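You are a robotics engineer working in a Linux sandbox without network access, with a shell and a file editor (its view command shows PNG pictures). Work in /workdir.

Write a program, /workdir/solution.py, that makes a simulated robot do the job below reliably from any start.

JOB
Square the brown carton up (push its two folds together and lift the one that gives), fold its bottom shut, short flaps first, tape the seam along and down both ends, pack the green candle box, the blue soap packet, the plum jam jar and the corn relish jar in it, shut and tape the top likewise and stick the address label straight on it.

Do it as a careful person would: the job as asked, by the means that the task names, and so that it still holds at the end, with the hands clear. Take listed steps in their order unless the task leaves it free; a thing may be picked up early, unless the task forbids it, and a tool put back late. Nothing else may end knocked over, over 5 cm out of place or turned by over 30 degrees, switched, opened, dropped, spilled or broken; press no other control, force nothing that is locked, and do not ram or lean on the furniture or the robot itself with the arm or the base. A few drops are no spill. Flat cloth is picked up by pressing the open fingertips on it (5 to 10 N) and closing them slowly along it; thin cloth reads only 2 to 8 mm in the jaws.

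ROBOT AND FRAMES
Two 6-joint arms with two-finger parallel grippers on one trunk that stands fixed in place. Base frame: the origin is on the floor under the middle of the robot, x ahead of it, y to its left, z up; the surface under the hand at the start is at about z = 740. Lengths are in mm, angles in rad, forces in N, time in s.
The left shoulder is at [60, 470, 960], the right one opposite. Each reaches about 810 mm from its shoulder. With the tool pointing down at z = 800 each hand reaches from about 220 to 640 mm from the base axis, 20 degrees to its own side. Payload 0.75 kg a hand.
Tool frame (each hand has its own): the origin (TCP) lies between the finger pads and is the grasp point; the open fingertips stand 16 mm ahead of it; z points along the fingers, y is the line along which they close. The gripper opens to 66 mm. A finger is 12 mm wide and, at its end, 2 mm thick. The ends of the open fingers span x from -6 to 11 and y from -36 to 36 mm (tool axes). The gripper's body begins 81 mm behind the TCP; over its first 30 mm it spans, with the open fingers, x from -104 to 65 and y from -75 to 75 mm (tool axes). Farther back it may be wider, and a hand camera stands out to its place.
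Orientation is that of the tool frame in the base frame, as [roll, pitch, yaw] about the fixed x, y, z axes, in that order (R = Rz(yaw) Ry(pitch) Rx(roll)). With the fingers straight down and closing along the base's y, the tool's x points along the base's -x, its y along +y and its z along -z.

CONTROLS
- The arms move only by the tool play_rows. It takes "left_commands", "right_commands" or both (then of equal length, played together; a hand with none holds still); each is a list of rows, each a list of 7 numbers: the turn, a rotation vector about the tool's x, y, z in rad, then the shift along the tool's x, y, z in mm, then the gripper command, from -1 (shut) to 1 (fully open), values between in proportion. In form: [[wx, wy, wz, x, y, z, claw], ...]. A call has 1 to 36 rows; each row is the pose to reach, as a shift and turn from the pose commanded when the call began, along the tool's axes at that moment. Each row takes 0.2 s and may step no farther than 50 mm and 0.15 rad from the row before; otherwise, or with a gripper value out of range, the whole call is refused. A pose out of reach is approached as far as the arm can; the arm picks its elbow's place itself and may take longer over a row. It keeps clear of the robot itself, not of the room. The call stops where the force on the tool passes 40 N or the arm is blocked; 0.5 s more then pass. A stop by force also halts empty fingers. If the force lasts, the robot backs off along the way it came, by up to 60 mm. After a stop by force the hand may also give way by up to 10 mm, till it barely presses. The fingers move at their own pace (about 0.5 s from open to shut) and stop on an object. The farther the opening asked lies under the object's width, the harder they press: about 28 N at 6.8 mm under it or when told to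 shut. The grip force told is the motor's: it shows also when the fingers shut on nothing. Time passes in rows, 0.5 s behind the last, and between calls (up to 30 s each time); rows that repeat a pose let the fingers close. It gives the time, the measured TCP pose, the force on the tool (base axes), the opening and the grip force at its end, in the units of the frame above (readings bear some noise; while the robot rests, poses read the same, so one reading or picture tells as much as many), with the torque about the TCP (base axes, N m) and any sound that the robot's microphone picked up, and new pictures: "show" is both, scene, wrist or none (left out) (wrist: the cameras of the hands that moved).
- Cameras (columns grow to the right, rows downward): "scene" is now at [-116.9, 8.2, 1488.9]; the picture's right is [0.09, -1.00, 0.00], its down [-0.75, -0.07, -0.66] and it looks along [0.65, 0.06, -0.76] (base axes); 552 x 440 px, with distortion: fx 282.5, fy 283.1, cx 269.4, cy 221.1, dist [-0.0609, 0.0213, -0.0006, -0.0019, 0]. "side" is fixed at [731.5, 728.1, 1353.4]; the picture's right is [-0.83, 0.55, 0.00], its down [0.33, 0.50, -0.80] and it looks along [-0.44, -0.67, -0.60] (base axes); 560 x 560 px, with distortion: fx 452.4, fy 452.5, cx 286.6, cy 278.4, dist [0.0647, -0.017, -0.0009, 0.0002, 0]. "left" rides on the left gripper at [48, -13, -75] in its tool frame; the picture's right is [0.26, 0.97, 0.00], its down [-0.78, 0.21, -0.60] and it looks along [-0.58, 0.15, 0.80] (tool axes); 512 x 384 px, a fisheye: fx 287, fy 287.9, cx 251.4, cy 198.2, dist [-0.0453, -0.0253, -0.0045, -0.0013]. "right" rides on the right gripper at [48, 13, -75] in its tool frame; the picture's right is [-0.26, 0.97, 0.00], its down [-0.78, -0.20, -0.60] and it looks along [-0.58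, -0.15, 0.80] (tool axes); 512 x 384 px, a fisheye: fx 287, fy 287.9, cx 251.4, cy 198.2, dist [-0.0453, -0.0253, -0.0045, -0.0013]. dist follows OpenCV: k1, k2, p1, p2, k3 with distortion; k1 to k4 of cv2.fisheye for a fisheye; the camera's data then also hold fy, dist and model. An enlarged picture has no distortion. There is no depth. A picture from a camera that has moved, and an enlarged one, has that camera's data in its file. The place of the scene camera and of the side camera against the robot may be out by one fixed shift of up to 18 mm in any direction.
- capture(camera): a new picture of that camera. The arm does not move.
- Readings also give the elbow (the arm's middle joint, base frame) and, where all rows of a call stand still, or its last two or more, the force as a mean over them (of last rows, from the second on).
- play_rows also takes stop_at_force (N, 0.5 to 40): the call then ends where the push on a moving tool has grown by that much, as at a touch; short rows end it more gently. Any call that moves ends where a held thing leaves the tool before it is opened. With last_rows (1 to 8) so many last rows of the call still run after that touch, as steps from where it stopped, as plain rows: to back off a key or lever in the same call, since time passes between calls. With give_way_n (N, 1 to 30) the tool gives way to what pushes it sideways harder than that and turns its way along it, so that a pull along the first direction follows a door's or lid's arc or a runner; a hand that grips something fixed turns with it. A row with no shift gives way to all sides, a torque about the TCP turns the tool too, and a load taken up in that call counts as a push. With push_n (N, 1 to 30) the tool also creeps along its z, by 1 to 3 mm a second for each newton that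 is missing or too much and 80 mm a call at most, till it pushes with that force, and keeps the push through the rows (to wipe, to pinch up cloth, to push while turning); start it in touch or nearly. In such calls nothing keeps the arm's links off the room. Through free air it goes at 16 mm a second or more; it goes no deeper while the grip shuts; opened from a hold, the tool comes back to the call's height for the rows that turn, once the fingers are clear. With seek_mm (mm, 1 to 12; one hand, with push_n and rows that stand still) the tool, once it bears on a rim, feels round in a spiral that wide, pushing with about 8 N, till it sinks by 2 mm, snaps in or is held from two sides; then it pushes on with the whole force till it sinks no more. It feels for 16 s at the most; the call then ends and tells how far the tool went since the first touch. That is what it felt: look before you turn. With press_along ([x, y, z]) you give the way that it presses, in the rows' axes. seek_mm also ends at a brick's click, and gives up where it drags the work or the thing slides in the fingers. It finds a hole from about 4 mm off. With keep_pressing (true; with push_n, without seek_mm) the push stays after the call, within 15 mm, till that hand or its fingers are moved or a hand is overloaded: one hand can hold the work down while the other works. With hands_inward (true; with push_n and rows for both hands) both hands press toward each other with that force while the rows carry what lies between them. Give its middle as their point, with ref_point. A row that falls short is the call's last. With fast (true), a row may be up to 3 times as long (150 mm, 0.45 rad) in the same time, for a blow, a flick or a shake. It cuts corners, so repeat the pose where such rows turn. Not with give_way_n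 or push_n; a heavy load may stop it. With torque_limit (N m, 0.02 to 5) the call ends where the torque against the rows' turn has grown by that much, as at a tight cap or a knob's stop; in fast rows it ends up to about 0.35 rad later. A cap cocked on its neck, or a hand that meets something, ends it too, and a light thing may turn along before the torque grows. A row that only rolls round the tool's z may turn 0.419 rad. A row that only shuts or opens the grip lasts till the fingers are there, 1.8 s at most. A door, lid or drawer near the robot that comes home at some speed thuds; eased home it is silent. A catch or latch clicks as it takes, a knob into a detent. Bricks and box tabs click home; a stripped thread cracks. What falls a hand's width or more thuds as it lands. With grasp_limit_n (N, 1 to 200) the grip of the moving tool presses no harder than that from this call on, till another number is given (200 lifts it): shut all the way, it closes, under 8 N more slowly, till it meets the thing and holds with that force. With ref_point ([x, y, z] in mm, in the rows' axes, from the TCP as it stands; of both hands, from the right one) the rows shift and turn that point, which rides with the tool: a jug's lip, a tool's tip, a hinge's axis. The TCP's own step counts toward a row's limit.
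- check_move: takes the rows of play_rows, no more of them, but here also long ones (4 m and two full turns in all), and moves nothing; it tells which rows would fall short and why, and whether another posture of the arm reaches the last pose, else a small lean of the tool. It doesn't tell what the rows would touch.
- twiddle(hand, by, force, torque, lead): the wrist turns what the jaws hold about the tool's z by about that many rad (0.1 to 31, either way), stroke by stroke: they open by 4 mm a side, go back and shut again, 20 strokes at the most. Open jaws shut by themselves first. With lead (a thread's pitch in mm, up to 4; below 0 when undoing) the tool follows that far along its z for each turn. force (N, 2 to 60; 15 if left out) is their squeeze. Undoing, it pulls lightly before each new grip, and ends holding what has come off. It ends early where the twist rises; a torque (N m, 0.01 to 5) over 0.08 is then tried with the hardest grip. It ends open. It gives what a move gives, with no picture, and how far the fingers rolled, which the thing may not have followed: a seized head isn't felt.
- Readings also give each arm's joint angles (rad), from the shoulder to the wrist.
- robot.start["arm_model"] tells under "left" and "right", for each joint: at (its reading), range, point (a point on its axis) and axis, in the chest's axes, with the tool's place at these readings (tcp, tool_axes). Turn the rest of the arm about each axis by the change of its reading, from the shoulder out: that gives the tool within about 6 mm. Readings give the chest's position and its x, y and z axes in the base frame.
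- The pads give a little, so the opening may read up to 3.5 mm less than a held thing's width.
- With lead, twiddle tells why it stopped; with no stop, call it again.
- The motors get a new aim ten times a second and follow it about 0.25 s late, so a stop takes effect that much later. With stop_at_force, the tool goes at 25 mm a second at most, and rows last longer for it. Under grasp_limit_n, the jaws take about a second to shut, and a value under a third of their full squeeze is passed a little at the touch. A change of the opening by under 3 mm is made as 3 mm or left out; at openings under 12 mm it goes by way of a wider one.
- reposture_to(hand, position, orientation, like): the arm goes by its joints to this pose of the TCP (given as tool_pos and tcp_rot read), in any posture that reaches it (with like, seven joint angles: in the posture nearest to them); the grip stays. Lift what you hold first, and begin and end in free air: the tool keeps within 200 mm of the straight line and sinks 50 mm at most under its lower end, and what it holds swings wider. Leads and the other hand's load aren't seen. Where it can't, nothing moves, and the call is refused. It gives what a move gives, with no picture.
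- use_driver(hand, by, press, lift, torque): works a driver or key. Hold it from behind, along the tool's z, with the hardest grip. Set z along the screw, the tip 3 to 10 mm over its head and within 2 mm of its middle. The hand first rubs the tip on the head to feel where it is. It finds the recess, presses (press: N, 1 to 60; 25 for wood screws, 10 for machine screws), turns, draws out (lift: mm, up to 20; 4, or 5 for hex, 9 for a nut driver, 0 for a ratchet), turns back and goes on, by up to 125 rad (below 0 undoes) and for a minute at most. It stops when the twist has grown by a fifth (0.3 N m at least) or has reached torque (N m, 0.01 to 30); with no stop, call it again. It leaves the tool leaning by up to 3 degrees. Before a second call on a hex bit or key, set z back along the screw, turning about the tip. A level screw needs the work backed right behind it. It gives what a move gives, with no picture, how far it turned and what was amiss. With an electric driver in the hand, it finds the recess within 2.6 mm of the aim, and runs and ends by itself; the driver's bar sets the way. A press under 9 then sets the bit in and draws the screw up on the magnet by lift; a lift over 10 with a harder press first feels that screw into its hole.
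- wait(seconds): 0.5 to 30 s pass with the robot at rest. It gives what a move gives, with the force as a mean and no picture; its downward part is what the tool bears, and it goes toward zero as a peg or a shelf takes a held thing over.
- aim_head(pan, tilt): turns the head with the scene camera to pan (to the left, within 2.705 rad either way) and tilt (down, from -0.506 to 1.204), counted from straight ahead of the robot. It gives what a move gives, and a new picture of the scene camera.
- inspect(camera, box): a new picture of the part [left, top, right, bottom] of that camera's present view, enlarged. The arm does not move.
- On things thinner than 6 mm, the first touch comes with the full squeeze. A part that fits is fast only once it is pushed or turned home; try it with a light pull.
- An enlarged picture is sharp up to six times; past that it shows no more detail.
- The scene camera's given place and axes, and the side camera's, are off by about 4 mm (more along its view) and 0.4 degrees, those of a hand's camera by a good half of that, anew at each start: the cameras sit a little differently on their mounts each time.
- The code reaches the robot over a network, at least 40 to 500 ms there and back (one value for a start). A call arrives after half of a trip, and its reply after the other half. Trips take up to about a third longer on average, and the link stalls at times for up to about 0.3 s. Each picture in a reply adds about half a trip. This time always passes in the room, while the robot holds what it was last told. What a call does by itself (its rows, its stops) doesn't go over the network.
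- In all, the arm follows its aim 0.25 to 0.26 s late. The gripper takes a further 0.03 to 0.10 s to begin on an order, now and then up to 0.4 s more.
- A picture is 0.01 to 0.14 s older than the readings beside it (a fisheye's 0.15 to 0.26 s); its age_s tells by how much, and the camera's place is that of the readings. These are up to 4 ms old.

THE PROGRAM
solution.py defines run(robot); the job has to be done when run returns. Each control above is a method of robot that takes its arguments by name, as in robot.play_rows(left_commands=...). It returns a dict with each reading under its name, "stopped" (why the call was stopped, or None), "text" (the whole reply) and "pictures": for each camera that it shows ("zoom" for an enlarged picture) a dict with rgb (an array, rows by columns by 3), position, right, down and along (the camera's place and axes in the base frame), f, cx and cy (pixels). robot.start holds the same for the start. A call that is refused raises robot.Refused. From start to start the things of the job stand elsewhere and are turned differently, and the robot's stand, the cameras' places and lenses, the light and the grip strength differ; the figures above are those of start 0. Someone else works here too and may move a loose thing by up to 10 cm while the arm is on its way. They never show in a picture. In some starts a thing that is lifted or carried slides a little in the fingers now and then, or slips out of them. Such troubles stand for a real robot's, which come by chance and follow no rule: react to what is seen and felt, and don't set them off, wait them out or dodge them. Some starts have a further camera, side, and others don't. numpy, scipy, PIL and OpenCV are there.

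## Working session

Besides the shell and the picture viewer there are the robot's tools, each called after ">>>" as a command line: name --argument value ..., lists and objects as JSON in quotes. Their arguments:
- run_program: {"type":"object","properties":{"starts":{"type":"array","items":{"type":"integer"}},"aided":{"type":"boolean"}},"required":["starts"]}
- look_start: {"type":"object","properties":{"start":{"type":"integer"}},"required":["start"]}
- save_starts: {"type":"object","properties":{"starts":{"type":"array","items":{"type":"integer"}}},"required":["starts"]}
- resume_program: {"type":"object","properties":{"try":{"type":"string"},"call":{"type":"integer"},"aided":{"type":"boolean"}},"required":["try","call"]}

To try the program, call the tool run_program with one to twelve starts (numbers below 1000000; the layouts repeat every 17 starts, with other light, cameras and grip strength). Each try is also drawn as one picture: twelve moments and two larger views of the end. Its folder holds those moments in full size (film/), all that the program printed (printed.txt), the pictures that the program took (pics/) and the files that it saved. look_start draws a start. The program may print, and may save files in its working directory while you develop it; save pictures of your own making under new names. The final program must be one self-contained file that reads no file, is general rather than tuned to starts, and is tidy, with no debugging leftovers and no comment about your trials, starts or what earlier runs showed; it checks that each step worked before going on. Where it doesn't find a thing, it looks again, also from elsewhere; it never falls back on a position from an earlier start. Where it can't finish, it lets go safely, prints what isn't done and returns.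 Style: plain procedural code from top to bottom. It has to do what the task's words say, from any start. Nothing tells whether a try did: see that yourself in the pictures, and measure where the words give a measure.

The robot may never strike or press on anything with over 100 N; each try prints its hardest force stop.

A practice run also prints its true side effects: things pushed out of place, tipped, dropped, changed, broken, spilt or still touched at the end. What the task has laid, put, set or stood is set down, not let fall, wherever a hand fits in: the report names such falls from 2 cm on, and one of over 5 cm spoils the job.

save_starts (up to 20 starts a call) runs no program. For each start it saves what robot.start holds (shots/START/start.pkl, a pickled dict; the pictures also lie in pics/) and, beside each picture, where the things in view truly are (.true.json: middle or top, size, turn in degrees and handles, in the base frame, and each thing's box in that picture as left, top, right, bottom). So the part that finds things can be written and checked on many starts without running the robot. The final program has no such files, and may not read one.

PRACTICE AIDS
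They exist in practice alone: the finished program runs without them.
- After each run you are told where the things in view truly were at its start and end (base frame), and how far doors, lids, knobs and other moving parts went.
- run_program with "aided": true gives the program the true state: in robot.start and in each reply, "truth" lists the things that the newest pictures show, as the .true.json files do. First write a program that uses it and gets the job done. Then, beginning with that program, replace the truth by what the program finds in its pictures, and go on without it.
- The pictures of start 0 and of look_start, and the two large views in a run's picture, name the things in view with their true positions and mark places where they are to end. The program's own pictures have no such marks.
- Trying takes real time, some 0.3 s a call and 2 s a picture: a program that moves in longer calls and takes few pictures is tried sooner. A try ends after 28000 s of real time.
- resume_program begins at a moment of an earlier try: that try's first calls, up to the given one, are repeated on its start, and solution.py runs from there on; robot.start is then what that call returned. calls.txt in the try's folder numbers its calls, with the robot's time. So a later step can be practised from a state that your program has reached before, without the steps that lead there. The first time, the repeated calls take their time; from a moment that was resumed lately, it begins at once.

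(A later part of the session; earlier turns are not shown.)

```bash
cd /workdir && cat model.py work1.py
```

```text
# --------------------------------------------------------------- the carton
# Carton axes: u runs along the long walls (away from the right arm), n across them
# (toward the left arm). A point (a, b, c) is counted from the middle of the upper opening.

LONG, SHORT, HIGH, FLAP, CARD = 240.0, 170.0, 101.0, 85.0, 3.5
RIM = {'standing': TABLE + FLAP + HIGH + 1, 'upright': TABLE + HIGH + 2}
GOODS = {'green candle box': (100, 40, 40), 'blue soap packet': (70, 45, 30),
         'plum jam jar': (52, 52, 67), 'corn relish jar': (52, 52, 67)}


def box_axes():
    u = WORLD['box']['u']
    return u, np.cross(Z, u)


def set_box(**changes):
    """Note how the carton is: its state, its middle on the table, u and the walls' angle."""
    box = WORLD.setdefault('box', {})
    box.update(changes)
    box['middle'] = np.r_[box['middle'][:2], TABLE]
    u, n = box_axes()
    length = LONG + SHORT * abs(cosd(box['wall'])) + 2 * CARD
    width = SHORT * sind(box['wall']) + 2 * CARD
    if box['state'] == 'lying':
        size = np.array([length, HIGH + 2 * FLAP, width])
    else:
        size = np.array([length, width, RIM[box['state']] - TABLE + box.get('flaps_up', FLAP)])
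        size[1] += 2 * box.get('spread', 0)
    WORLD['blocks']['carton'] = block(box['middle'] + Z * size[2] / 2, size, np.c_[u, n, Z])


def at(a, b, c):
    u, n = box_axes()
    return WORLD['box']['middle'] + a * u + b * n + (RIM[WORLD['box']['state']] - TABLE + c) * Z


def where(point):
    return np.array([*box_axes(), Z]) @ (point - at(0, 0, 0))


def on_long_flap(side, a, r, fold):
    """A point on a long flap's outer face, r from its crease; side=1 is the left arm's side."""
    return at(a, side * (SHORT / 2 + 1 - r * sind(fold) + 2 * cosd(fold)),
              r * cosd(fold) + 2 * sind(fold))


def on_short_flap(end, b, r, fold):
    """A point on a short flap's outer face, r from its crease; end=1 is the far end."""
    return at(end * (LONG / 2 - r * sind(fold) + 2 * cosd(fold)), b,
              r * cosd(fold) + 2 * sind(fold) - 4)


def slanting(azimuth, lean, flip):
    """Fingers down, their tips leaning the way that is turned from u toward n by azimuth."""
    return leaning(turn(Z, azimuth) @ WORLD['box']['u'], lean, flip)


# ------------------------------------------------- squaring and standing up

STATION_YAW = 35.0


def left_fold_keys(walls, share, swing, tilt, offset):
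    """The edge of the shut left fingertips follows the left fold, which stays on the table."""
    u, n = box_axes()
    keys = []
    for wall in walls:
        squeeze = np.interp(wall, [25, 75], [14, 4])
        along = (LONG + SHORT) / 2 + 1 - squeeze - share * SHORT * (1 - cosd(wall))
        point = WORLD['box']['middle'] + along * u + offset * n + np.interp(wall, [40, 88], [6, 8.5]) * Z
        R = turn(u, -tilt) @ turn(Z, swing) @ leaning(-u, max(22, wall - 56))
        keys.append((point - R @ [11, 0, 16], R, 0))
    return keys


def right_fold_keys(walls, share, offset, flip):
    """The outer right fingertip sits in the groove of the right fold and leads it along its arc.

    From square on, the inner fingertip presses on top and the outer one lies behind the wall.
    """
    u, n = box_axes()

    def key(wall, radius, inward, up, lean, opening, finger):
        along = (SHORT - (LONG + SHORT) / 2 - 1 - radius * cosd(wall)
                 - share * SHORT * (1 - cosd(min(wall, 88))) + inward)
        point = WORLD['box']['middle'] + along * u + offset * n + (4.5 + radius * sind(wall) + up) * Z
        return tips_at(point, axes(u * sind(lean) - Z * cosd(lean), flip * u), opening, finger * flip)

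    keys = []
    for wall in walls:
        if wall <= 88:
            keys.append(key(wall, SHORT - np.interp(wall, [30, 80], [0, 6]),
                            np.interp(wall, [25, 75], [13, 0]), 0, np.interp(wall, [20, 60], [15, 12]), 54, -1))
        elif wall <= 91:
            keys.append(key(88, SHORT, 55, -8, 25 * (wall == 91), 54 if wall == 89 else OPEN, 1))
        else:
            keys.append(key(wall, SHORT, 55 - 28 * np.tan(np.radians(wall - 90)),
                            np.interp(wall, [100, 125], [-8, -2]), 25, OPEN, 1))
    return keys


def push_off_feeder():
    """Slide the flat carton away from the label feeder, to make room for the right hand."""
    def keys(offset, lean):
        u, n = box_axes()
        R = leaning(u, lean)
        fold = WORLD['box']['middle'] - (LONG + SHORT) / 2 * u + offset * n + 3 * Z - R @ [11, 0, 16]
        return [(fold + along * u + up * Z, R, 0) for along, up in ((30, 110), (-6, 45), (-12, 0), (55, 0), (45, 60))]

    way = approach({'right': lambda: [keys(offset, lean) for offset in (20, 40, 70, 100) for lean in (0, -12)]},
                   look_at_carton)['right']
    move('right', *way[1:], step=10)
    set_box(middle=WORLD['box']['middle'] + 50 * WORLD['box']['u'])
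    look_at_carton()


def fold_path(hand, walls, way):
    """From above the table beside the fold, then along its arc."""
    keys = (left_fold_keys if hand == 'left' else right_fold_keys)(walls, *way)
    out = 27 * SIDE[hand] * box_axes()[0]
    return [shifted(keys[0], out + 50 * Z), shifted(keys[0], out + 8 * Z), *keys]


def fold_ways():
    """How each hand is best turned to its fold, and how the two share the way."""
    def best(hand, ways, walls):
        return ways[choose(hand, [fold_path(hand, walls, way) for way in ways])[0]]

    walls = [2, 8, 30, 60, 88, 91, 128]
    offset = best('right', [(0.4, offset, flip) for offset in (0, 20, -20, 35) for flip in (1, -1)], walls)[1]
    left = best('left', [(share, swing, tilt, across) for swing in (0, -20, 20) for tilt in (0, 20, 35)
                         for share in (0.8, 0.4, 0) for across in (0, 35, -25) if abs(across - offset) < 50],
                [2, 30, 55, 70, 88])
    return {'left': left, 'right': best('right', [(left[0], offset, flip) for flip in (1, -1)], walls)}


def squeeze():
    """By how many mm the hands press the folds together."""
    return sum(lag(h, -SIDE[h] * WORLD['box']['u']) for h in HANDS)


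def catch_folds(ways, walls, height):
    """Feel for the table, bring the right fingertip to a height over it and close in on the folds.

    Returns each hand's keys for the angles in walls, put right by what was felt.
    """
    keys = approach({h: lambda h=h: [fold_path(h, walls[h], ways[h])] for h in HANDS}, look_at_carton)
    play({h: k[1:2] for h, k in keys.items()}, step=20)
    feel({h: -Z for h in HANDS}, 39)
    fix = {h: Z * (pose(h)[0][2] - keys[h][2][0][2] + (height if h == 'right' else -0.5)) for h in HANDS}
    for up in (-4, -8):
        play({h: [shifted(k[1], fix[h] + up * Z)] for h, k in keys.items()}, step=6)
    fix['right'] += Z * np.clip(lag('right', Z), -2, 0)
    play({h: [shifted(k[2], fix[h])] for h, k in keys.items()}, step=5)
    log('touch', fix, round(squeeze(), 1)); note('squeezed')
    if abs(squeeze() - 26) > 6:
        more = np.clip(26 - squeeze(), -16, 16) / 2
        fix = {h: fix[h] - more * SIDE[h] * WORLD['box']['u'] for h in HANDS}
        play({h: [shifted(k[2], fix[h])] for h, k in keys.items()}, step=5)
    return {h: [shifted(key, fix[h]) for key in k[2:]] for h, k in keys.items()}


def leave_folds():
    u = WORLD['box']['u']
    play({h: [shifted(aim(h), 24 * SIDE[h] * u + up * Z) for up in (2, 50)] for h in HANDS}, step=12)
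    look_at_carton()


def free_carton():
    """Slide the flat carton out from under the robot's stand and away from the feeder."""
    if room_along('right', fold_path('right', [2, 8, 30], fold_ways()['right']), 'feeder') < 5:
        push_off_feeder()
    u, n = box_axes()
    lack = 205 - WORLD['box']['middle'][0] + (LONG + SHORT) / 2 * abs(u[0]) + (HIGH / 2 + FLAP) * abs(n[0])
    if lack > 8:
        catch_folds(fold_ways(), {h: [2] for h in HANDS}, 4)
        play({h: [shifted(aim(h), -lack * n + 2 * Z)] for h in HANDS}, step=6)
        set_box(middle=WORLD['box']['middle'] - lack * n)
        leave_folds()


def square_up():
    """Push the folds together and lift the right one; bend the walls past square to set them."""
    rise = [2, *range(8, 89, 4)]
    walls = {'left': rise, 'right': [*rise, 89, 90, 90, 91, *range(92, 129, 4), *range(124, 99, -4)]}
    height = 9
    for _ in range(6):
        ways = fold_ways()
        keys = catch_folds(ways, walls, height)
        before = squeeze()
        if before > 10:
            play({h: k[1:8] for h, k in keys.items()}, step=12)
            note(f'lifted {before:.1f} {squeeze():.1f}'); zoom_on(aim('right')[0], 220); log(true_carton()[3])
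            if 8 < squeeze() < before + 4:
                break
            play({h: k[6::-1] for h, k in keys.items()}, step=12)
        height += 2 if squeeze() > 10 else -2.5
        leave_folds()
    else:
        raise Trouble('no fold gives')
    square, u = len(rise), WORLD['box']['u']
    play({h: k[8:square] for h, k in keys.items()}, step=14)
    move('right', keys['right'][square], step=8, bend=4)
    fix = bear_down('right', 9, 12)
    move('right', *[shifted(k, fix) for k in keys['right'][square + 1:square + 4]], step=8, bend=4)
    fix = fix + bear_down('right', 9, 12)
    note('caged'); zoom_on(aim('right')[0], 220); log(true_carton()[3])
    front = WORLD['box']['middle'] + (SHORT / 2 - ways['left'][0] * SHORT * (1 - cosd(88))) * u
    set_box(middle=front - SHORT / 2 * cosd(100) * u, wall=100)
    move('left', shifted(aim('left'), 12 * u + 10 * Z), shifted(aim('left'), 30 * u + 45 * Z))
    park('left')
    move('right', *[shifted(k, fix) for k in keys['right'][square + 4:square + 14]], step=12)
    note('bent'); zoom_on(aim('right')[0], 220); log(true_carton()[3])
    move('right', *[shifted(k, fix) for k in keys['right'][square + 14:]], step=12)
    look_at_carton()
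    if WORLD['box']['wall'] < 80:
        raise Trouble('the carton did not open')


def upper_wall():
    """The middle of the lying carton's upper wall."""
    box = WORLD['box']
    return (box['middle'] - SHORT / 2 * cosd(box['wall']) * box['u']
            + (SHORT * sind(box['wall']) + 1.5 * CARD) * Z)


def carrying_keys(slant, offset, delay, flip):
    """Pinch the upper bottom flap, then carry the carton, bottom up, to the station."""
    u, n = box_axes()
    start, goal = upper_wall(), WORLD['station']

    def key(wall, M, bent, opening):
        flap, normal = M @ [0, cosd(bent), sind(bent)], M @ [0, -sind(bent), cosd(bent)]
        point = wall + M @ [offset, HIGH / 2, 0] + (FLAP - 17) * flap
        return point, axes(M[:, 0] * sind(slant) - flap * cosd(slant), flip * normal), opening

    lying = np.c_[u, n, Z]
    pinch = key(start, lying, 16, OPEN)
    keys = [shifted(pinch, -55 * pinch[1][:, 2] - 16 * Z), shifted(pinch, -12 * Z), shifted(pinch, 0, 0)]
    for t, height in ((0, 125), (0.05, 175), (0.15, 190), (0.3, 200), (0.5, 200), (0.75, 190), (1, 170), (1, 134)):
        M = turn(Z, (STATION_YAW - yaw_of(u)) * t**delay) @ turn(u, 90 * t) @ lying
        middle = (start + (goal - start) * t) * [1, 1, 0] + (TABLE + height) * Z
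        keys.append(key(middle + M @ [-20 * t, 0, SHORT / 2], M, 16 + 10 * min(1, 2 * t), 0))
    return keys + [shifted(keys[-1], 0, OPEN), shifted(keys[-1], -55 * keys[-1][1][:, 2], OPEN)]


def stand_up():
    """The left hand keeps the carton open while the right one takes it and stands it up."""
    def holding():
        point = upper_wall() + 55 * WORLD['box']['u']
        keys = [tips_at(point, slanting(azimuth, lean, flip), 0) for azimuth in (180, 210, 240)
                for lean in (25, 40) for flip in (1, -1)]
        return [[shifted(k, 45 * Z), shifted(k, -3 * Z), shifted(k, 60 * Z)] for k in keys]

    held = approach({'left': holding}, look_at_carton, ('carton',))['left']
    move('left', held[1], step=12)
    bear_down('left', 7)
    nudge('right', 45 * Z - 15 * WORLD['box']['u'], step=12)
    look_at_carton()
    if WORLD['box']['wall'] < 75:
        raise Trouble('the carton fell shut again')
    ways = [(slant, offset, delay, flip) for slant in (35, 45, 25) for offset in (0, -35)
            for delay in (1, 0.5, 2) for flip in (1, -1)]
    keys = approach({'right': lambda: [carrying_keys(*way) for way in ways]}, look_at_carton)['right']
    move('right', keys[1], step=15)
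    move('right', keys[2], keys[2], keys[2], step=5)
    note('pinched')
    if not 1 < gap('right') < 7:
        raise Trouble('the flap is not between the fingers')
    move('left', held[2], step=20)
    park('left')
    move('right', *keys[3:-3], step=22)
    note('hanging')
    move('right', keys[-3], step=8)
    jaws('right', OPEN)
    move('right', keys[-1], step=15)
    set_box(state='standing', middle=WORLD['station'], u=heading(STATION_YAW), wall=72)
    look_at_carton()


# --------------------------------------------------------- folding the flaps

def front_wall():
    """The middle of the front wall's upper crease, also while the carton is askew."""
    wall = WORLD['box']['wall']
    return at((SHORT / 2 + 2) * cosd(wall), (SHORT / 2 + 2) * sind(wall), 0)


def pinching_keys(lean, flip):
    """Pinch the front flap from above and draw the carton into its place."""
    def key(crease, u, opening):
        R = axes(-Z * cosd(lean) - u * sind(lean), flip * np.cross(Z, u))
        return tips_at(crease + 40 * u + 61 * Z, R, opening)

    u = heading(STATION_YAW)
    place = WORLD['station'] + (SHORT / 2 + 2) * np.cross(Z, u) + (RIM['standing'] - TABLE - 1) * Z
    pinch = key(front_wall(), WORLD['box']['u'], OPEN)
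    return [shifted(pinch, 55 * Z), pinch, shifted(pinch, 0, 0), key(place, u, 0)]


def squaring_keys(lean):
    """Push the near flap beside the pinched wall: the carton comes square and the flap folds in."""
    u, n = box_axes()

    def key(wall, inward, height, opening, across):
        back = -u * cosd(wall) - n * sind(wall)
        out = np.cross(back, Z)
        point = front_wall() - (LONG / 2 + 2) * u + across * back + (2 - inward) * out + (height - 2) * Z
        return tips_at(point, leaning(-out, lean, -1), opening)

    wall = min(WORLD['box']['wall'], 90)
    steps = ((0, 36, 3, 52, 50), (15, 42, 6, 52, 50), (30, 50, 8, 52, 50), (45, 55, 8, 40, 58),
             (60, 55, 6, 28, 68), (75, 52, 4, 16, 78), (90, 48, 2, 0, 80), (105, 46, 0, 0, 80))
    return [key(wall - 8, -25, 36, 52, 50), key(wall, 0, 36, 52, 50)] + [
        key(90, r * sind(fold) + more, r * cosd(fold), opening, across)
        for fold, r, more, opening, across in steps]


def creasing_keys(end, first, last, roll, flip):
    """Astride an end wall, one finger folds the short flap in and squeezes it against the wall.

    Bent that far, the flap springs back only to level.
    """
    u, n = box_axes()
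    R = axes(-(Z * cosd(roll) + n * sind(roll)) * cosd(24) - end * u * sind(24), flip * end * u)
    steps = ((0, 66, 66), (25, 62, 66), (45, 56, 66), (70, 50, 66), (90, 48, 66), (110, 48, 66),
             (125, 47, 58), (140, 44, 44), (155, 40, 26), (165, 38, 15), (170, 38, 8))
    keys = [tips_at(on_short_flap(end, 0, r, fold), R, opening, -flip)
            for fold, r, opening in steps if first <= fold <= last]
    way_out = [k for k in keys[:0:-1]] + [shifted(keys[1], 55 * Z - 15 * end * u)]
    return [shifted(keys[0], 20 * end * u + 8 * Z)] + keys + way_out


def crease(hand, end, first, last=170):
    keys = approach({hand: lambda: [creasing_keys(end, first, last, roll, flip)
                                    for roll in (0, 10, 20, 30, -10) for flip in (1, -1)]},
                    look_at_carton)[hand]
    half = len(keys) // 2 + 1
    move(hand, *keys[1:half], step=6)
    note('creased')
    move(hand, *keys[half:], step=10)


def fold_bottom_short_flaps():
    keys = approach({'left': lambda: [pinching_keys(lean, flip) for lean in (0, 10, 20) for flip in (1, -1)]},
                    look_at_carton)['left']
    move('left', keys[1], step=15)
    jaws('left', 0)
    if not 1 < gap('left') < 7:
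        raise Trouble('the front flap is not between the fingers')
    move('left', keys[3], step=12)
    u = heading(STATION_YAW)
    set_box(middle=WORLD['station'] - SHORT / 2 * cosd(WORLD['box']['wall']) * u, u=u)
    look_at_carton()
    keys = approach({'right': lambda: [squaring_keys(lean) for lean in (55, 50)]}, look_at_carton)['right']
    move('right', *keys[1:], step=6)
    settle('right')
    set_box(middle=WORLD['station'], wall=88)
    look_at_carton()
    if WORLD['box']['wall'] < 83:
        raise Trouble('the carton is not square')
    R = aim('right')[1]
    move('right', tips_at(on_short_flap(-1, 0, 48, 80), R, 0), tips_at(on_short_flap(-1, 0, 52, 50), R, 10),
         tips_at(at(-128, 0, 48), R, 40), tips_at(at(-140, 0, 10), R, 56), tips_at(at(-136, 0, -22), R, 56),
         tips_at(at(-127, 0, -22), R, 56), step=14)
    jaws('left', OPEN)
    nudge('left', 60 * Z)
    crease('left', 1, 0)
    withdraw('right', 30)
    crease('right', -1, 25)
    look_at_carton()


def front_flap_keys(lean, flip):
    R = slanting(-90, lean, flip)
    keys = [tips_at(on_long_flap(1, 88, 60, fold), R, 0) for fold in range(0, 91, 15)]
    return [shifted(keys[0], 25 * box_axes()[1]), *keys, shifted(keys[-1], -5 * Z)]


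def back_flap_keys(lean, flip):
    """The shut fingers fold the back flap; then one of them reaches over to the front flap."""
    R = slanting(40, lean, flip)
    keys = [tips_at(on_long_flap(-1, 80, 60, fold), R, 0) for fold in range(0, 91, 15)]
    point, raised = on_long_flap(-1, 80, 60, 90) - 6 * Z, turn(turn(Z, 40) @ box_axes()[0], 12) @ R
    return [shifted(keys[0], -25 * box_axes()[1]), *keys, shifted(keys[-1], -5 * Z),
            tips_at(point, raised, 0, flip), *[tips_at(point, raised, w, flip) for w in (22, 44, OPEN)],
            tips_at(point - 4 * Z, R, OPEN, flip)]


def fold_long_flaps():
    keys = approach({'left': lambda: [front_flap_keys(lean, flip) for lean in (40, 45) for flip in (1, -1)],
                     'right': lambda: [back_flap_keys(lean, flip) for lean in (45, 50) for flip in (1, -1)]},
                    look_at_carton)
    count = len(keys['left'])
    play({h: k[1:count] for h, k in keys.items()}, step=7)
    note('folded'); look_at_carton()
    move('right', *keys['right'][count:], step=7, bend=4)
    bear_down('right', 7)
    note('holding')
    n = box_axes()[1]
    move('left', shifted(aim('left'), 20 * n + 40 * Z), shifted(aim('left'), 100 * n + 100 * Z))
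    set_box(flaps_up=0)
    look_at_carton()


def survey():
    WORLD['blocks'] = {}
    park(*HANDS)
    look_at_table()
    middle = WORLD['box']['middle']
    foot, slope = max(545, middle[0] + 200), turn(Y, -38)
    WORLD['blocks']['leaflet'] = block([foot, -30, TABLE] + slope @ [150, 0, -50], [300, 580, 100], slope)
    WORLD['station'] = np.array([np.clip(middle[0] - 55, 365, 392), 5, TABLE])
```

```bash
cd /workdir && cat work2.py work3.py
```

```text
# ------------------------------------------------------------------- taping
# Gun axes: x runs from the handle to the nose, y toward the roll, z up while it lies.

ROLLER = np.array([141, -50.5, 0])
GRIP = np.array([-55, -17, -4.0])
RAISINGS = [(swing, draw, cant) for cant in (0, 8) for swing in (35, 15) for draw in (0.7, 0.3)]
GUN_BALLS = np.array([(141, -50, -14, 14), (141, -50, 14, 14), (110, -35, 0, 30), (32, 8, 0, 58),
                      (-35, -15, -5, 26), (-90, -17, 0, 16), (-140, -17, 0, 16)], float)
GUN_HULL = np.array([centre + radius * heading(yaw) + z * Z for yaw in range(0, 360, 15)
                     for centre, radius, zs in ((ROLLER, 12, (-28, 26)), ([32, 8, 0], 54, (-24, 24))) for z in zs]
                    + [(-35, -35, -29), (-35, 10, -29)])


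def gun_axes(yaw, dip, roll):
    return turn(Z, yaw) @ turn(Y, dip) @ turn(X, roll)


def gun_key(roller, G):
    """The key that brings the held gun's roller to a point and its axes to G."""
    offset, held = WORLD['hold']
    R = G @ held.T
    return roller - R @ offset, R, 0


def taping_key(a, b, c, dip):
    return gun_key(at(a, b, c), gun_axes(yaw_of(-WORLD['box']['u']), dip, 90))


def raising_keys(swing, draw, cant):
    """The gun is too heavy to lift lying flat, so it is turned upright with its nose on the table."""
    centre, yaw = WORLD['things']['red tape gun']
    lying = gun_axes(yaw, 0, 0)
    keys = []
    for dip, roll, share in ((0, 0, 0), (10, 0, 0), (25, 10, 0), (40, 30, 0.15), (55, 50, 0.4), (70, 70, 0.7),
                             (80, 90, 1)):
        G = gun_axes(yaw - share * swing, dip, max(roll, cant * (1 + dip / 20) * (dip < 30)))
        nose = centre + lying @ (ROLLER + draw * (1 - cosd(dip)) * (GRIP - ROLLER))
        nose[2] = TABLE - ((GUN_HULL - ROLLER) @ G.T)[:, 2].min()
        keys.append(gun_key(nose, G))
    return keys + [shifted(keys[-1], 60 * Z), gun_key(nose + 180 * Z, gun_axes(yaw - 45, 82, 90))]


def take_gun():
    held = (turn(Y, 14) @ np.diag([1.0, -1, -1])).T
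    WORLD['hold'] = held @ (ROLLER - GRIP), held

    def options():
        taping = [taping_key(0, 150, 60, 85), taping_key(-160, 0, 0, 92), taping_key(150, 0, -60, 20)]
        return [[shifted(up[0], 60 * Z, 54), shifted(up[0], 0, 54), *up, *taping]
                for up in (raising_keys(*way) for way in RAISINGS)]

    keys = approach({'left': options}, look_at_gun, ('carton', 'arm', 'red tape gun'))['left']
    move('left', keys[1], step=15)
    jaws('left', 0)
    if not 15 < gap('left') < 28:
        raise Trouble('the handle is not between the fingers')
    ARM['left']['load'] = np.c_[(GUN_BALLS[:, :3] - GRIP) @ held.T, GUN_BALLS[:, 3]]
    WORLD['gun block'] = WORLD['blocks'].pop('red tape gun')
    move('left', *keys[3:9], step=15, bend=4.5)
    move('left', *keys[9:11], step=25, bend=4.5)
    note('gun up'); WORLD['held0'] = held


def roll(*places, step=8):
    keys = [taping_key(*place) for place in places]
    check('left', keys)
    LINK['heard'] = ''
    move('left', *keys, step=step, bend=4.5)
    log('   roller', where(pose('left')[0] + pose('left')[1] @ WORLD['hold'][0]), 'lag', [round(lag('left', d)) for d in (*box_axes(), Z)], gap('left'), LINK['heard'])


def aim_gun(*place):
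    """Bring the roller to a place in free air, and put right how the gun is seen to hang there."""
    for _ in range(3):
        move('left', taping_key(*place), step=15, bend=4.5)
        settle('left')
        before = WORLD['hold']
        look_at_held_gun()
        if np.linalg.norm(WORLD['hold'][0] - before[0]) < 4 and angle_between(WORLD['hold'][1], before[1]) < 3:
            return


def tape_seam():
    roll((40, 170, 50, 85), (-120, 120, 50, 92), (-165, 20, 25, 95), step=25)
    aim_gun(-165, 0, -20, 95)
    roll((-150, 0, -62, 95), (-135, 0, -62, 95))
    roll((-126, 0, -62, 95), step=4); see_roller()
    roll((-126, 0, -40, 95), step=5)
    roll((-126, 0, -20, 95), step=5)
    roll((-126, 0, -5, 95), step=5)
    roll((-150, 0, 0, 92), (-145, 0, 35, 88)); see_roller()
    aim_gun(-114, 0, 35, 85)
    roll((-114, 0, 14, 85), (-114, 0, -2, 85), step=5)
    roll((-80, 0, -2, 82)); see_roller()
    u, n = box_axes()
    move('right', shifted(aim('right'), 35 * Z), shifted(aim('right'), 60 * Z - 150 * n), step=20)
    roll((0, 0, -2, 80))
    roll((100, 0, -2, 78))
    roll((118, 0, -2, 78), step=5); see_roller()
    look_at_carton()
    keys = approach({'right': lambda: [[tips_at(at(-165, 0, 20), R, 56), tips_at(at(-140, 0, -22), R, 56),
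                                        tips_at(at(-122, 0, -22), R, 56)]
                                       for R in (slanting(0, lean, flip) for lean in (50, 40) for flip in (-1, 1))]},
                    look_at_carton)['right']
    move('right', *keys[1:], step=10)
    roll((118, 0, 30, 70), (160, 0, 25, 45), step=12)
    aim_gun(160, 0, -8, 18)
    roll((138, 0, -8, 18))
    roll((124, 0, -8, 18), step=4)
    roll((124, 0, -40, 18), step=5)
    roll((124, 0, -66, 18), step=5); see_roller()
    roll((131, 0, -66, 35), (131, 0, -66, 45), (131, 0, -66, 55), step=5)
    roll((170, 0, -60, 55), (165, 30, 50, 70), step=15); see_roller(at(120, 0, -20))
    withdraw('right', 60)


def put_gun_back():
    way = RAISINGS[choose('left', [[aim('left'), *raising_keys(*way)[::-1]] for way in RAISINGS],
                          ('carton', 'arm', 'leaflet'), held=True)[0]]
    move('left', *raising_keys(*way)[:-3:-1], step=25, bend=4.5)
    settle('left')
    look_at_held_gun()
    move('left', *raising_keys(*way)[-3::-1], step=12, bend=4.5)
    ARM['left']['load'] = None
    jaws('left', 54)
    nudge('left', 80 * Z)
    WORLD['blocks']['red tape gun'] = WORLD['gun block']
    look_at_gun()


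# --------------------------------------------------- turning over and packing

FLOOR = 2 * CARD + TABLE - RIM['upright']
# Where each good goes: a, b, height over the floor, its tilt as it is let go, the hand's pitch.
PLACES = {'green candle box': (38, -56, 0, 20, 0), 'blue soap packet': (38, -55, 40, 16, 0),
          'plum jam jar': (68, 16, 0, 0, 12), 'corn relish jar': (0, 16, 0, 0, -15)}


def flipping_keys(hand, lean, swing, way):
    """Two right fingertips on the back wall roll the carton over; the left tip is its pivot."""
    u, n = box_axes()
    keys = []
    for angle, height in ((0, 117), (0, 135), (12, 155), (28, 178), (50, 182), (70, 178), (90, 172), (110, 168),
                          (130, 160), (150, 142), (168, 112), (180, 88), (180, 71)):
        point = WORLD['box']['middle'] + SIDE[hand] * (SHORT / 2 + 3) * n + height * Z
        if hand == 'left':
            keys.append(tips_at(point, slanting(swing - 90, lean, 1), 0))
        else:
            along = turn(n, way * angle) @ u
            slant = (90 - lean) * cosd(angle) + swing * sind(angle)
            keys.append(tips_at(point, axes(turn(along, -slant) @ n, along), OPEN))
    return [shifted(keys[0], SIDE[hand] * out * n) for out in (45, 8)] + keys


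def turn_over():
    def rolled(keys):
        return [(p, R @ turn(Z, 180), opening) for p, R, opening in keys]

    def options(hand, ways):
        lists = [flipping_keys(hand, *way) for way in ways]
        return lists + [rolled(keys) for keys in lists]

    keys = approach({'left': lambda: options('left', [(lean, swing, 1) for lean in (55, 48) for swing in (0, 15)]),
                     'right': lambda: options('right', [(50, swing, way) for swing in (0, 20, -20) for way in (1, -1)])},
                    look_at_carton)
    n = box_axes()[1]
    inward = {h: -SIDE[h] * n for h in HANDS}
    play({h: k[1:2] for h, k in keys.items()}, step=15)
    before = {h: lag(h, inward[h]) for h in HANDS}
    for _ in range(8):
        play({h: [shifted(aim(h), 4 * inward[h])] for h in HANDS})
        if sum(lag(h, inward[h]) - before[h] for h in HANDS) > 7 or DRY:
            break
    else:
        raise Trouble('the carton is not between the hands')
    fix = {h: n * ((pose(h)[0] - k[2][0]) @ n) for h, k in keys.items()}
    for h in HANDS:
        ARM[h]['force'] = 7 * inward[h]
    play({h: [shifted(k[2], fix[h])] * 2 for h, k in keys.items()})
    log(fix); note('clamped'); look_at_carton()
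    play({h: [shifted(key, fix[h]) for key in k[3:9]] for h, k in keys.items()}, step=8, bend=5)
    note('half'); zoom_on(WORLD['blocks']['carton'][0], 290); log(true_carton()[3])
    play({h: [shifted(key, fix[h]) for key in k[9:]] for h, k in keys.items()}, step=8, bend=5)
    note('down'); zoom_on(WORLD['blocks']['carton'][0], 290); log(true_carton()[3])
    for h in HANDS:
        ARM[h]['force'] = None
    play({h: [shifted(aim(h), -12 * inward[h]), shifted(aim(h), -45 * inward[h] + 30 * Z)] for h in HANDS}, step=8)
    set_box(state='upright', flaps_up=FLAP, wall=90)
    look_at_carton()


def spreading_keys(side, swing, flip):
    """The shut fingers lay a long flap outward from inside; it springs half way back."""
    R = slanting(swing - 90 * side, 30, flip)
    keys = [tips_at(on_long_flap(side, 0, 62, fold) - side * box_axes()[1] * 9 * cosd(fold), R, 0)
            for fold in (22, 10, 0, -15, -30, -45, -60, -75, -82)]
    return [shifted(keys[0], 70 * Z), *keys, shifted(keys[-1], 110 * Z)]


def spread_flaps():
    keys = approach({h: lambda h=h: [spreading_keys(SIDE[h], swing, flip) for swing in (0, 25, -25) for flip in (1, -1)]
                     for h in HANDS}, look_at_carton, ('carton',))
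    play({h: k[1:-1] for h, k in keys.items()}, step=9)
    note('spread'); look_at_carton()
    play({h: k[-1:] for h, k in keys.items()}, step=14)
    set_box(spread=50)
    look_at_carton()
    park('right')


def grip_on(name, yaw, pitch):
    """The key that has a good between the open jaws, with the camera's side toward yaw."""
    centre, height = WORLD['things'][name][0], GOODS[name][2]
    return tips_at(centre + (height / 2 - 11 - height / 5) * Z, leaning(heading(yaw), pitch), OPEN)


def grips_on(name, pitch):
    yaws = range(0, 360, 30) if 'jar' in name else WORLD['things'][name][1] + np.array([0, 180])
    return [grip_on(name, yaw, pitch) for yaw in yaws]


def take(name, options):
    """Grip a good by the best of the lists of keys, whose second key is the grip."""
    keys = approach({'left': options}, lambda: look_at_good(name), ('arm', name))['left']
    move('left', keys[1], step=15)
    jaws('left', 0)
    if abs(gap('left') - GOODS[name][1]) > 7:
        jaws('left', OPEN)
        move('left', keys[0])
        raise Trouble(f'the {name} is not between the fingers')
    position, R, _ = keys[1]
    centre, half, turned = WORLD['blocks'].pop(name)
    ARM['left']['load'] = np.array([[*R.T @ (centre + s * (half[0] - half[1]) * turned[:, 0] - position),
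                                     np.hypot(half[1], half[2])] for s in (1, -1)])
    return keys


def let_go(opening):
    ARM['left']['load'] = None
    jaws('left', opening)


def packing_keys(name, offset):
    """Boxes go in tilted, so that the hand keeps off the back flap."""
    a, b, c, tilt, pitch = PLACES[name]
    u = WORLD['box']['u']
    keys = []
    for inward, up, least in ((1, 185, 20), (1, 110, 10), (0.5, 50, 0), (0.3, 6, 0), (0, 0, 0)):
        R = turn(u, -max(tilt, least)) @ leaning(u, pitch)
        rise = GOODS[name][2] / 2 * cosd(tilt) + GOODS[name][1] / 2 * sind(tilt) + 4
        keys.append((at(a, b + inward * 1.6 * tilt, FLOOR + c + rise + up) + R @ offset, R, 0))
    return keys


def pack(name):
    LINK['dry width'] = GOODS[name][1]
    keys = take(name, lambda: [[shifted(k, 70 * Z), k, shifted(k, 110 * Z, 0)]
                               for k in grips_on(name, PLACES[name][4])])
    note('gripped')
    offset = keys[1][1].T @ (keys[1][0] - WORLD['things'][name][0])
    move('left', keys[2], step=20)
    keys = approach({'left': lambda: [packing_keys(name, offset)]}, look_at_carton)['left']
    move('left', *keys[1:3], step=16)
    settle('left')
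    move('left', *keys[3:], step=7)
    note('placed'); zoom_on(at(0, 0, 0), 200)
    let_go(min(OPEN, GOODS[name][1] + 14))
    LINK['dry width'] = 0
    withdraw('left', 35, step=10)
    move('left', *[shifted(k, 0, aim('left')[2]) for k in keys[1::-1]], step=20)
    see_goods()


def pack_all():
    for name in PLACES:
        pack(name)
```

```bash
cd /workdir && cat dev.py mk.py dry.py vis.py stages.txt; cat tmp/lg.sh tmp/pic.py; ls runs | tail; nproc; free -g
```

```text
# ================= development harness (never in the final program) =================
import pickle, base64, traceback
np.set_printoptions(precision=1, suppress=True, linewidth=200)
DRY = globals().get('DRY', False)
def log(*a):
    if DRY:
        if 'option' in str(a[0]): print(*a)
    else:
        with open('log.txt', 'a') as f: print(f"[{LINK.get('calls',0)} {LINK['reply']['time']}]", *a, file=f)
def save_state():
    if DRY: return
    with open('state.pkl', 'ab') as f: pickle.dump((LINK['calls'], pickle.dumps((ARM, {k: v for k, v in WORLD.items() if k != 'truth'}))), f)
class Counting:
    def __init__(s, robot): s._r = robot
    def __getattr__(s, n):
        f = getattr(s._r, n)
        if n in ('start', 'Refused'): return f
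        def call(**kw):
            r = f(**kw); LINK['calls'] += 1
            for t in r.get('truth', []): WORLD.setdefault('truth', {})[t['name']] = t
            x = [l[:170] for l in r['text'].split('\n') if l.startswith(('stopped', 'heard')) or 'leant' in l or 'out of reach' in l]
            if x: log('!!', x)
            if n == 'play_rows' and not DRY:
                with open('forces.pkl', 'ab') as g: pickle.dump((LINK['calls'], {h: (ARM[h]['command'], r[h + '_joint angles'], r[h + '_tool_pos'], r[h + '_tcp_rot'], r[h + '_contact_force'], r[h + '_wrist_torque']) for h in HANDS}), g)
            if r.get('pictures') and 'truth' in r and not DRY:
                with open('truth.pkl', 'ab') as g: pickle.dump((LINK['calls'], LINK.get('stage'), r['truth'], {h: (joints(h), gap(h)) for h in HANDS}, dict(WORLD.get('box', {}))), g)
            return r
        return call
def note(tag):
    if DRY: return
    log(tag, *[f"{h[0]}: e={pose(h)[0]-aim(h)[0]} ae={angle_between(pose(h)[1],aim(h)[1]):.1f} gap={gap(h)}" for h in HANDS])
_choose = choose
def choose(hand, options, skip=('carton', 'arm'), held=False):
    i, q = _choose(hand, options, skip, held); keys = options[i]; Q = trace(hand, keys, q)
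    c = clearances(hand, Q, max(k[2] for k in keys), skip); c = {n: round(v.min()) for n, v in c.items() if v.min() < (5 if DRY else 15) and n != 'table' and (n!='stand' or v.min()<-12)}
    m = min(map(joint_margin, Q)); b = np.abs(Q[:, 4]).min()
    e = Q[:,2].min()-CRANK
    if DRY and not globals().get('VERBOSE'):
        w = {**{n.split()[-2 if ' ' in n else 0]: v for n, v in c.items() if v < 0}, **({'m': round(m, 2)} if m < 0.08 else {}), **({'q4': round(b, 2)} if b < 0.12 else {}), **({'el': round(e, 2)} if e < 0.25 else {})}
        LINK.setdefault('warn', {})[LINK['stage'] + ':' + hand[0] + (str(len(WORLD['blocks'])) + '+' * (ARM[hand]['load'] is not None) if 'pack' in LINK['stage'] else '')] = ','.join(f'{k}={v}' for k, v in w.items())
    else: log(f"   {LINK.get('stage')} {hand} option {i}/{len(options)} margin {m:.2f} q4 {b:.2f} elbow {e:.2f}", c)
    return i, q
def true_carton():
    T = WORLD['truth']; t = T['brown carton']; seen = {t['name']: t for t in LINK['last_truth']}
    s = ' '.join(''.join(w[0] for w in n.split()[2:]) + f"={v['now']:.0f}" for n, v in sorted(seen.items()) if n.startswith('brown carton') and 'now' in v)
    ws = [abs(k - seen['brown carton ' + w + ' wall']['now']) for w, k in (('left', 0), ('right', 0), ('back', 180)) if 'brown carton ' + w + ' wall' in seen]
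    wall = ws[0] if ws else WORLD.get('box',{'wall':0})['wall']; u = -heading(t['yaw']); c = np.array(t['centre'])
    lying = t['tilt'] < 45
    if lying: middle = c - SHORT / 2 * cosd(wall) * u
    elif u @ heading(STATION_YAW) > 0: middle = c - SHORT / 2 * (u * cosd(wall) + np.cross(Z, u) * sind(wall))
    else: u = -u; middle = c - SHORT / 2 * (-u * cosd(wall) + np.cross(Z, u) * sind(wall))
    return middle, u, wall, f"tilt={t['tilt']} z={t['foot_top_z']} " + s
def set_things(names):
    T = WORLD['truth']
    for n in names:
        if n not in T: continue
        t = T[n]; R = turn(Z, t['yaw']); WORLD.setdefault('things', {})[n] = (np.array(t['centre']), t['yaw'])
        if n == 'address label': WORLD['blocks']['feeder'] = block(np.array(t['centre']) + R @ [0, 14, -37], [120, 142, 78], R)
        else: WORLD['blocks'][n] = block(t['centre'], t['size'], R)
def project(pic, P):
    d = np.asarray(P, float) - pic['position']; x, y, z = d @ pic['right'], d @ pic['down'], d @ pic['along']
    return np.stack([pic['cx'] + pic['f'] * x / z, pic['cy'] + pic['f'] * y / z], -1)
def zoom_on(P, half, camera='scene'):
    pic = WORLD['views'][camera]; c = project(pic, P); w = half * pic['f'] / np.linalg.norm(P - pic['position']); k = 440 / 552 if camera == 'scene' else 1
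    r = LINK['robot'].inspect(camera=camera, box=[int(max(0, c[0] - w)), int(max(0, c[1] - w * k)), int(min(551, c[0] + w)), int(min(439, c[1] + w * k))])
    LINK['last_truth'] = r.get('truth', []); return r
def look_at_table():
    r = LINK['robot'].aim_head(pan=0.0, tilt=0.9); LINK['last_truth'] = r['truth']
    WORLD['views'] = {c: {k: v for k, v in p.items() if k != 'rgb'} for c, p in {**LINK['robot'].start['pictures'], **r['pictures']}.items()}
    set_things([*GOODS, 'red tape gun', 'address label']); middle, u, wall, s = true_carton()
    set_box(state='lying', middle=middle, u=u, wall=0)
    if not DRY: zoom_on(np.array([420, 330, 760.]), 300); zoom_on(WORLD['things']['address label'][0], 150)
def look_at_carton():
    if DRY: return
    zoom_on(WORLD['blocks']['carton'][0], 290); middle, u, wall, s = true_carton(); box = WORLD['box']
    log(f"look {middle[:2]} yaw {yaw_of(u):.0f} wall {wall:.0f} (off {(middle-box['middle'])[:2]} {wrap(yaw_of(u)-yaw_of(box['u'])):.0f} {wall-box['wall']:.0f})", s)
    set_box(middle=middle, u=u, wall=wall); set_things([n for n in GOODS if n in WORLD['blocks']])
def run(robot):
    LINK['calls'] = globals().get('CALLS', 0); connect(Counting(robot))
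    WORLD['truth'] = {t['name']: t for t in robot.start.get('truth', [])}
    if 'SAVED' in globals():
        a, w = pickle.loads(base64.b64decode(SAVED)); ARM.update(a); WORLD.update(w)
    for stage in STAGES:
        LINK['stage'] = stage
        if not DRY: log('=====', stage); save_state()
        try: eval(stage if '(' in stage else stage + '()')
        except Trouble as e:
            print('TROUBLE in', stage, e, [f.name+':'+str(f.lineno) for f in traceback.extract_tb(e.__traceback__)[2:]]); log('TROUBLE', e); return finish()
    if not DRY: log('===== end'); save_state(); print('done', LINK['reply']['time']); finish()
def finish():
    if DRY: return
    zoom_on(WORLD['blocks']['carton'][0], 300, 'side' if 'side' in WORLD['views'] else 'scene'); log('END', true_carton()[3])
def check(hand, keys):
    Q = trace(hand, [aim(hand), *keys], ARM[hand]['q'])
    if Q is None: return
    c = clearances(hand, Q, 22, ('carton',)); c = {n: round(v.min()) for n, v in c.items() if v.min() < 10 and (n != 'stand' or v.min() < -12)}
    m = min(map(joint_margin, Q)); b = np.abs(Q[:, 4]).min()
    if min([0,*c.values()]) < -6 or m < 0.1 or b < 0.15 or Q[:,2].min()-CRANK < 0.35: log(f"   {LINK.get('stage')} option: check {where(keys[-1][0]+keys[-1][1]@WORLD['hold'][0]).round()} margin {m:.2f} q4 {b:.2f} elbow {Q[:,2].min()-CRANK:.2f}", c)
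def gun_seen(P):
    for cam in ('scene', 'side'):
        t = {t['name']: t for t in zoom_on(P, 230, cam).get('truth', [])}.get('red tape gun')
        if t: return t
    log('no gun in truth')
def look_at_gun():
    if DRY: return
    old = WORLD['things'].get('red tape gun', (np.array([550, 380, 769.]),))[0]; t = gun_seen(old); set_things(['red tape gun', *[n for n in GOODS if n in WORLD['blocks']]]); log('gun', t and (t['centre'], t['yaw'], t['tilt']))
def look_at_held_gun():
    if DRY: return
    p, R = pose('left'); offset, held = WORLD['hold']; t = gun_seen(p + R @ (offset - held @ ROLLER))
    if not t: return
    G = R @ WORLD['held0']; v = unit(G.T @ (np.array(t['handles'][0]) - t['centre'])); w = np.cross(unit([-93.3, -17.2, 0]), v)
    G = G @ Rotation.from_rotvec(w).as_matrix(); roller = np.array(t['centre']) + G @ ROLLER
    WORLD['hold'] = R.T @ (roller - p), R.T @ G; log('   held', np.degrees(w), 'roller', where(roller), 'was', where(p + R @ offset))
def see_roller(P=None):
    if not DRY: zoom_on(pose('left')[0] + pose('left')[1] @ WORLD['hold'][0] if P is None else P, 130, 'scene' if P is None and where(pose('left')[0])[0] < 100 else 'side')
DRY_WIDTH = {'take_gun': 22}
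def look_at_good(name):
    if DRY: return
    zoom_on(WORLD['things'][name][0], 200); set_things([n for n in GOODS if n in WORLD['blocks']])
def see_goods():
    if DRY: return
    r = LINK['robot'].capture(camera='left')
    for t in r['truth']:
        if t['name'] in GOODS and t['name'] not in WORLD['blocks']: log('   in', t['name'], where(np.array(t['centre'])), round(wrap(t['yaw'] - yaw_of(WORLD['box']['u']), 180)), t['tilt'])
"""mk.py FIRST LAST [TRY_FOLDER] : solution.py for the stages FIRST..LAST (resumed at FIRST from that try)"""
import sys,pickle,base64,glob,re,os
ALL=[l.strip() for l in open('stages.txt') if l.strip()]
def source(extra=''):
    return ''.join(open(f).read() for f in ['core.py','model.py']+sorted(glob.glob('work?.py'))+['dev.py'])+(open('exp.py').read() if os.path.exists('exp.py') else '')+extra
if __name__=='__main__':
    a,b=sys.argv[1:3]; i=ALL.index(a); stages=ALL[i:ALL.index(b)+1] if b in ALL else b.split(';')
    extra=f'\nSTAGES={stages!r}\n'
    if len(sys.argv)>3:
        d=glob.glob(f'runs/{int(sys.argv[3]):03d}_*')[0]; marks=[l for l in open(d+'/log.txt') if '=====' in l]
        line=[l for l in marks if l.split('===== ')[1].strip()==a] or [marks[-1]]
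        call=int(line[0][1:].split()[0]); f=open(d+'/state.pkl','rb')
        while True:
            s=pickle.load(f)
            if s[0]==call: break
        extra+=f'CALLS={call}\nSAVED={base64.b64encode(s[1])!r}\n'; print('resume',os.path.basename(d),'call',call,line[0].strip())
    open('solution.py','w').write(source(extra))
"""Kinematics-only stand-in: dry.py [-v] START... (all stages)"""
import sys,pickle,json,glob,time,numpy as np
from scipy.spatial.transform import Rotation as Rot
import core as K, mk
class Fake:
    class Refused(Exception): pass
    def __init__(s,n):
        s.start=pickle.load(open(f'shots/{n}/start.pkl','rb')); T={}
        for f in glob.glob(f'shots/{n}/pics/*.true.json'):
            for t in json.load(open(f))['things']: T[t['name']]=t
        if 'red tape gun' not in T:
            c,y={4:((480,370),-82),9:((640,330),-82),13:((610,450),-82),14:((560,390),-60),16:((570,470),-82)}[n]
            T['red tape gun']={'name':'red tape gun','centre':[*c,769],'size':[307,125,58],'yaw':y}
        s.start['truth']=list(T.values()); s.r=dict(s.start); s.calls=0; s.pics=0
        s.cmd={h:(np.array(s.r[h+'_tool_pos']),Rot.from_euler('xyz',s.r[h+'_tcp_rot']).as_matrix()) for h in K.HANDS}
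        s.q={h:np.delete(np.array(s.r[h+'_joint angles']),2) for h in K.HANDS}; s.qc={h:s.q[h].copy() for h in K.HANDS}
    def out(s,dt=0.1):
        s.calls+=1; s.r=dict(s.r); s.r['time']=round(s.r['time']+dt,1); s.r['stopped']=None; s.r['text']=''; return s.r
    def play_rows(s,**kw):
        r=s.out(0)
        for h in K.HANDS:
            rows=kw.get(h+'_commands')
            if not rows: continue
            assert len(rows)<=36
            p0,R0=s.cmd[h]
            for row in rows:
                p=p0+R0@row[3:6]; R=R0@Rot.from_rotvec(row[:3]).as_matrix(); q=K.inverse(h,p,R,s.qc[h])
                if q is None: print('DRY: out of reach',s.M['LINK']['stage'],h,p); continue
                if np.abs(q-s.qc[h]).max()>0.7: print('DRY: jump',s.M['LINK']['stage'],h,p,(q-s.qc[h]).round(2).tolist())
                s.qc[h]=q; w,sag=K.softness(q); s.q[h]=np.clip(s.q[h],q+sag-w,q+sag+w)
            s.cmd[h]=(p,R); pm,Rm=K.forward(h,s.q[h])
            r[h+'_tool_pos']=pm.tolist(); r[h+'_tcp_rot']=Rot.from_matrix(Rm).as_euler('xyz').tolist()
            r[h+'_joint angles']=np.insert(s.q[h],2,0).tolist(); r[h+'_finger_gap']=max(33*(1+rows[-1][6]),s.width()); n=len(rows)
        r['time']=round(r['time']+0.2*n+0.6,1)
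        return r
    def width(s): return s.M.get('DRY_WIDTH',{}).get(s.M['LINK'].get('stage','').split('(')[0],2.5) if not s.M['LINK'].get('dry width') else s.M['LINK']['dry width']
    def wait(s,seconds): return s.out(seconds)
    def capture(s,camera): return s.out()
    def inspect(s,camera,box): return s.out()
    def aim_head(s,pan,tilt): return s.out()
def one(n):
    import io,contextlib
    buf=io.StringIO()
    with contextlib.redirect_stdout(buf):
        t=time.time(); R=Fake(n); M={'DRY':True,'VERBOSE':'-v' in sys.argv}; exec(compile(mk.source(f'\nSTAGES={mk.ALL!r}\n'),'sol','exec'),M); R.M=M
        def feel(ds,reach,**kw): M['play']({h:[M['shifted'](M['aim'](h),(18 if h=='right' else 10)*d)] for h,d in ds.items()})
        M['feel']=feel; M['squeeze']=lambda:24; M['bear_down']=lambda *a:0*M['Z']; M['run'](R)
    return f"--- {n}: {R.calls} calls {R.r['time']} s, cpu {time.time()-t:.0f} "+' '.join(f'{k}({v})' for k,v in M['LINK'].get('warn',{}).items() if v)+"\n"+buf.getvalue()
if __name__=='__main__':
    from multiprocessing import Pool
    starts=[int(a) for a in sys.argv[1:] if a[0]!='-'] or range(17)
    with Pool(2) as P:
        for s in P.imap(one,starts): print(s,end='')
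import numpy as np, cv2, json
from PIL import Image
def load(f):
    j=json.load(open(f.replace('.png','.json'))); j={k:(np.array(v) if isinstance(v,list) else v) for k,v in j.items()}
    j['rgb']=np.array(Image.open(f).convert('RGB')); return j
def project(pic,P):
    d=np.asarray(P,float)-pic['position']; x,y,z=d@pic['right'],d@pic['down'],d@pic['along']
    k=pic.get('dist'); fy=pic.get('fy',pic['f'])
    if pic.get('model')=='fisheye':
        r=np.hypot(x,y)+1e-9; t=np.arctan2(r,z); s=t*(1+k[0]*t**2+k[1]*t**4+k[2]*t**6+k[3]*t**8)/r; a,b=x*s,y*s
    else:
        z=np.maximum(z,1e-3); a,b=x/z,y/z
        if k is not None:
            r=a*a+b*b; s=1+k[0]*r+k[1]*r*r+k[4]*r**3
            a,b=a*s+2*k[2]*a*b+k[3]*(r+2*a*a),b*s+k[2]*(r+2*b*b)+2*k[3]*a*b
    return np.stack([pic['cx']+pic['f']*a,pic['cy']+fy*b],-1)
def ortho(pic,O,ex,ey,xs,ys):
    P=O+xs[None,:,None]*ex+ys[:,None,None]*ey; u=project(pic,P).astype(np.float32)
    return cv2.remap(pic['rgb'],u[...,0],u[...,1],cv2.INTER_CUBIC)
def grid(im,xs,ys,step=20):
    im=im.copy()
    for v in range(int(np.ceil(xs.min()/step))*step,int(xs.max())+1,step):
        i=int(np.argmin(abs(xs-v))); im[::3,i]=(0,255,255); cv2.putText(im,str(v),(i+2,10),0,0.35,(0,0,255))
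    for v in range(int(np.ceil(ys.min()/step))*step,int(ys.max())+1,step):
        i=int(np.argmin(abs(ys-v))); im[i,::3]=(0,255,255); cv2.putText(im,str(v),(2,i-2),0,0.35,(0,0,255))
    return im
survey
free_carton
square_up
stand_up
fold_bottom_short_flaps
fold_long_flaps
take_gun
tape_seam
put_gun_back
turn_over
spread_flaps
pack_all
#!/bin/bash
# lg.sh RUN START [FROM_STAGE] [WIDTH]
f=$(ls -d /workdir/runs/$(printf %03d $1)_start$2*|head -1)/log.txt
sed -n "/===== ${3:-survey}/,\$p" $f | grep -v option | sed 's/np.float64//g; s/array//g; s/  */ /g; s/\[ /[/g; s/ [a-z][a-z]f=-\?0\b//g; s/z=\[740.0, 74[34].0\]//' | cut -c1-${4:-170}
"""pic.py RUN START COLS SCALE call... : montage of the zooms taken at those calls"""
import sys,glob; sys.path.insert(0,'/workdir/tmp'); from mont import mont
def files(run,start,calls):
    d=glob.glob(f'/workdir/runs/{int(run):03d}_start{start}')[0]; L=[l.split() for l in open(d+'/calls.txt')]
    cs=[int(l[0]) for l in L if l[3] in('inspect','capture','aim_head')]; fs=[f for f in sorted(glob.glob(d+'/pics/*.png')) if '/000_' not in f]
    m=dict(zip(cs[::-1],fs[::-1])); return [m[min(m,key=lambda k:abs(k-int(c)))] for c in calls]
if __name__=='__main__': mont(files(sys.argv[1],sys.argv[2],sys.argv[5:]),int(sys.argv[3]),'/workdir/tmp/m.png',float(sys.argv[4]))
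067_start3
067_start5
068_start1
068_start11
068_start3
069_start1
069_start7
070_start1
070_start5
070_start7
2
               total        used        free      shared  buff/cache   available
Mem:               3           0           3           0           0           3
Swap:              0           0           0
```

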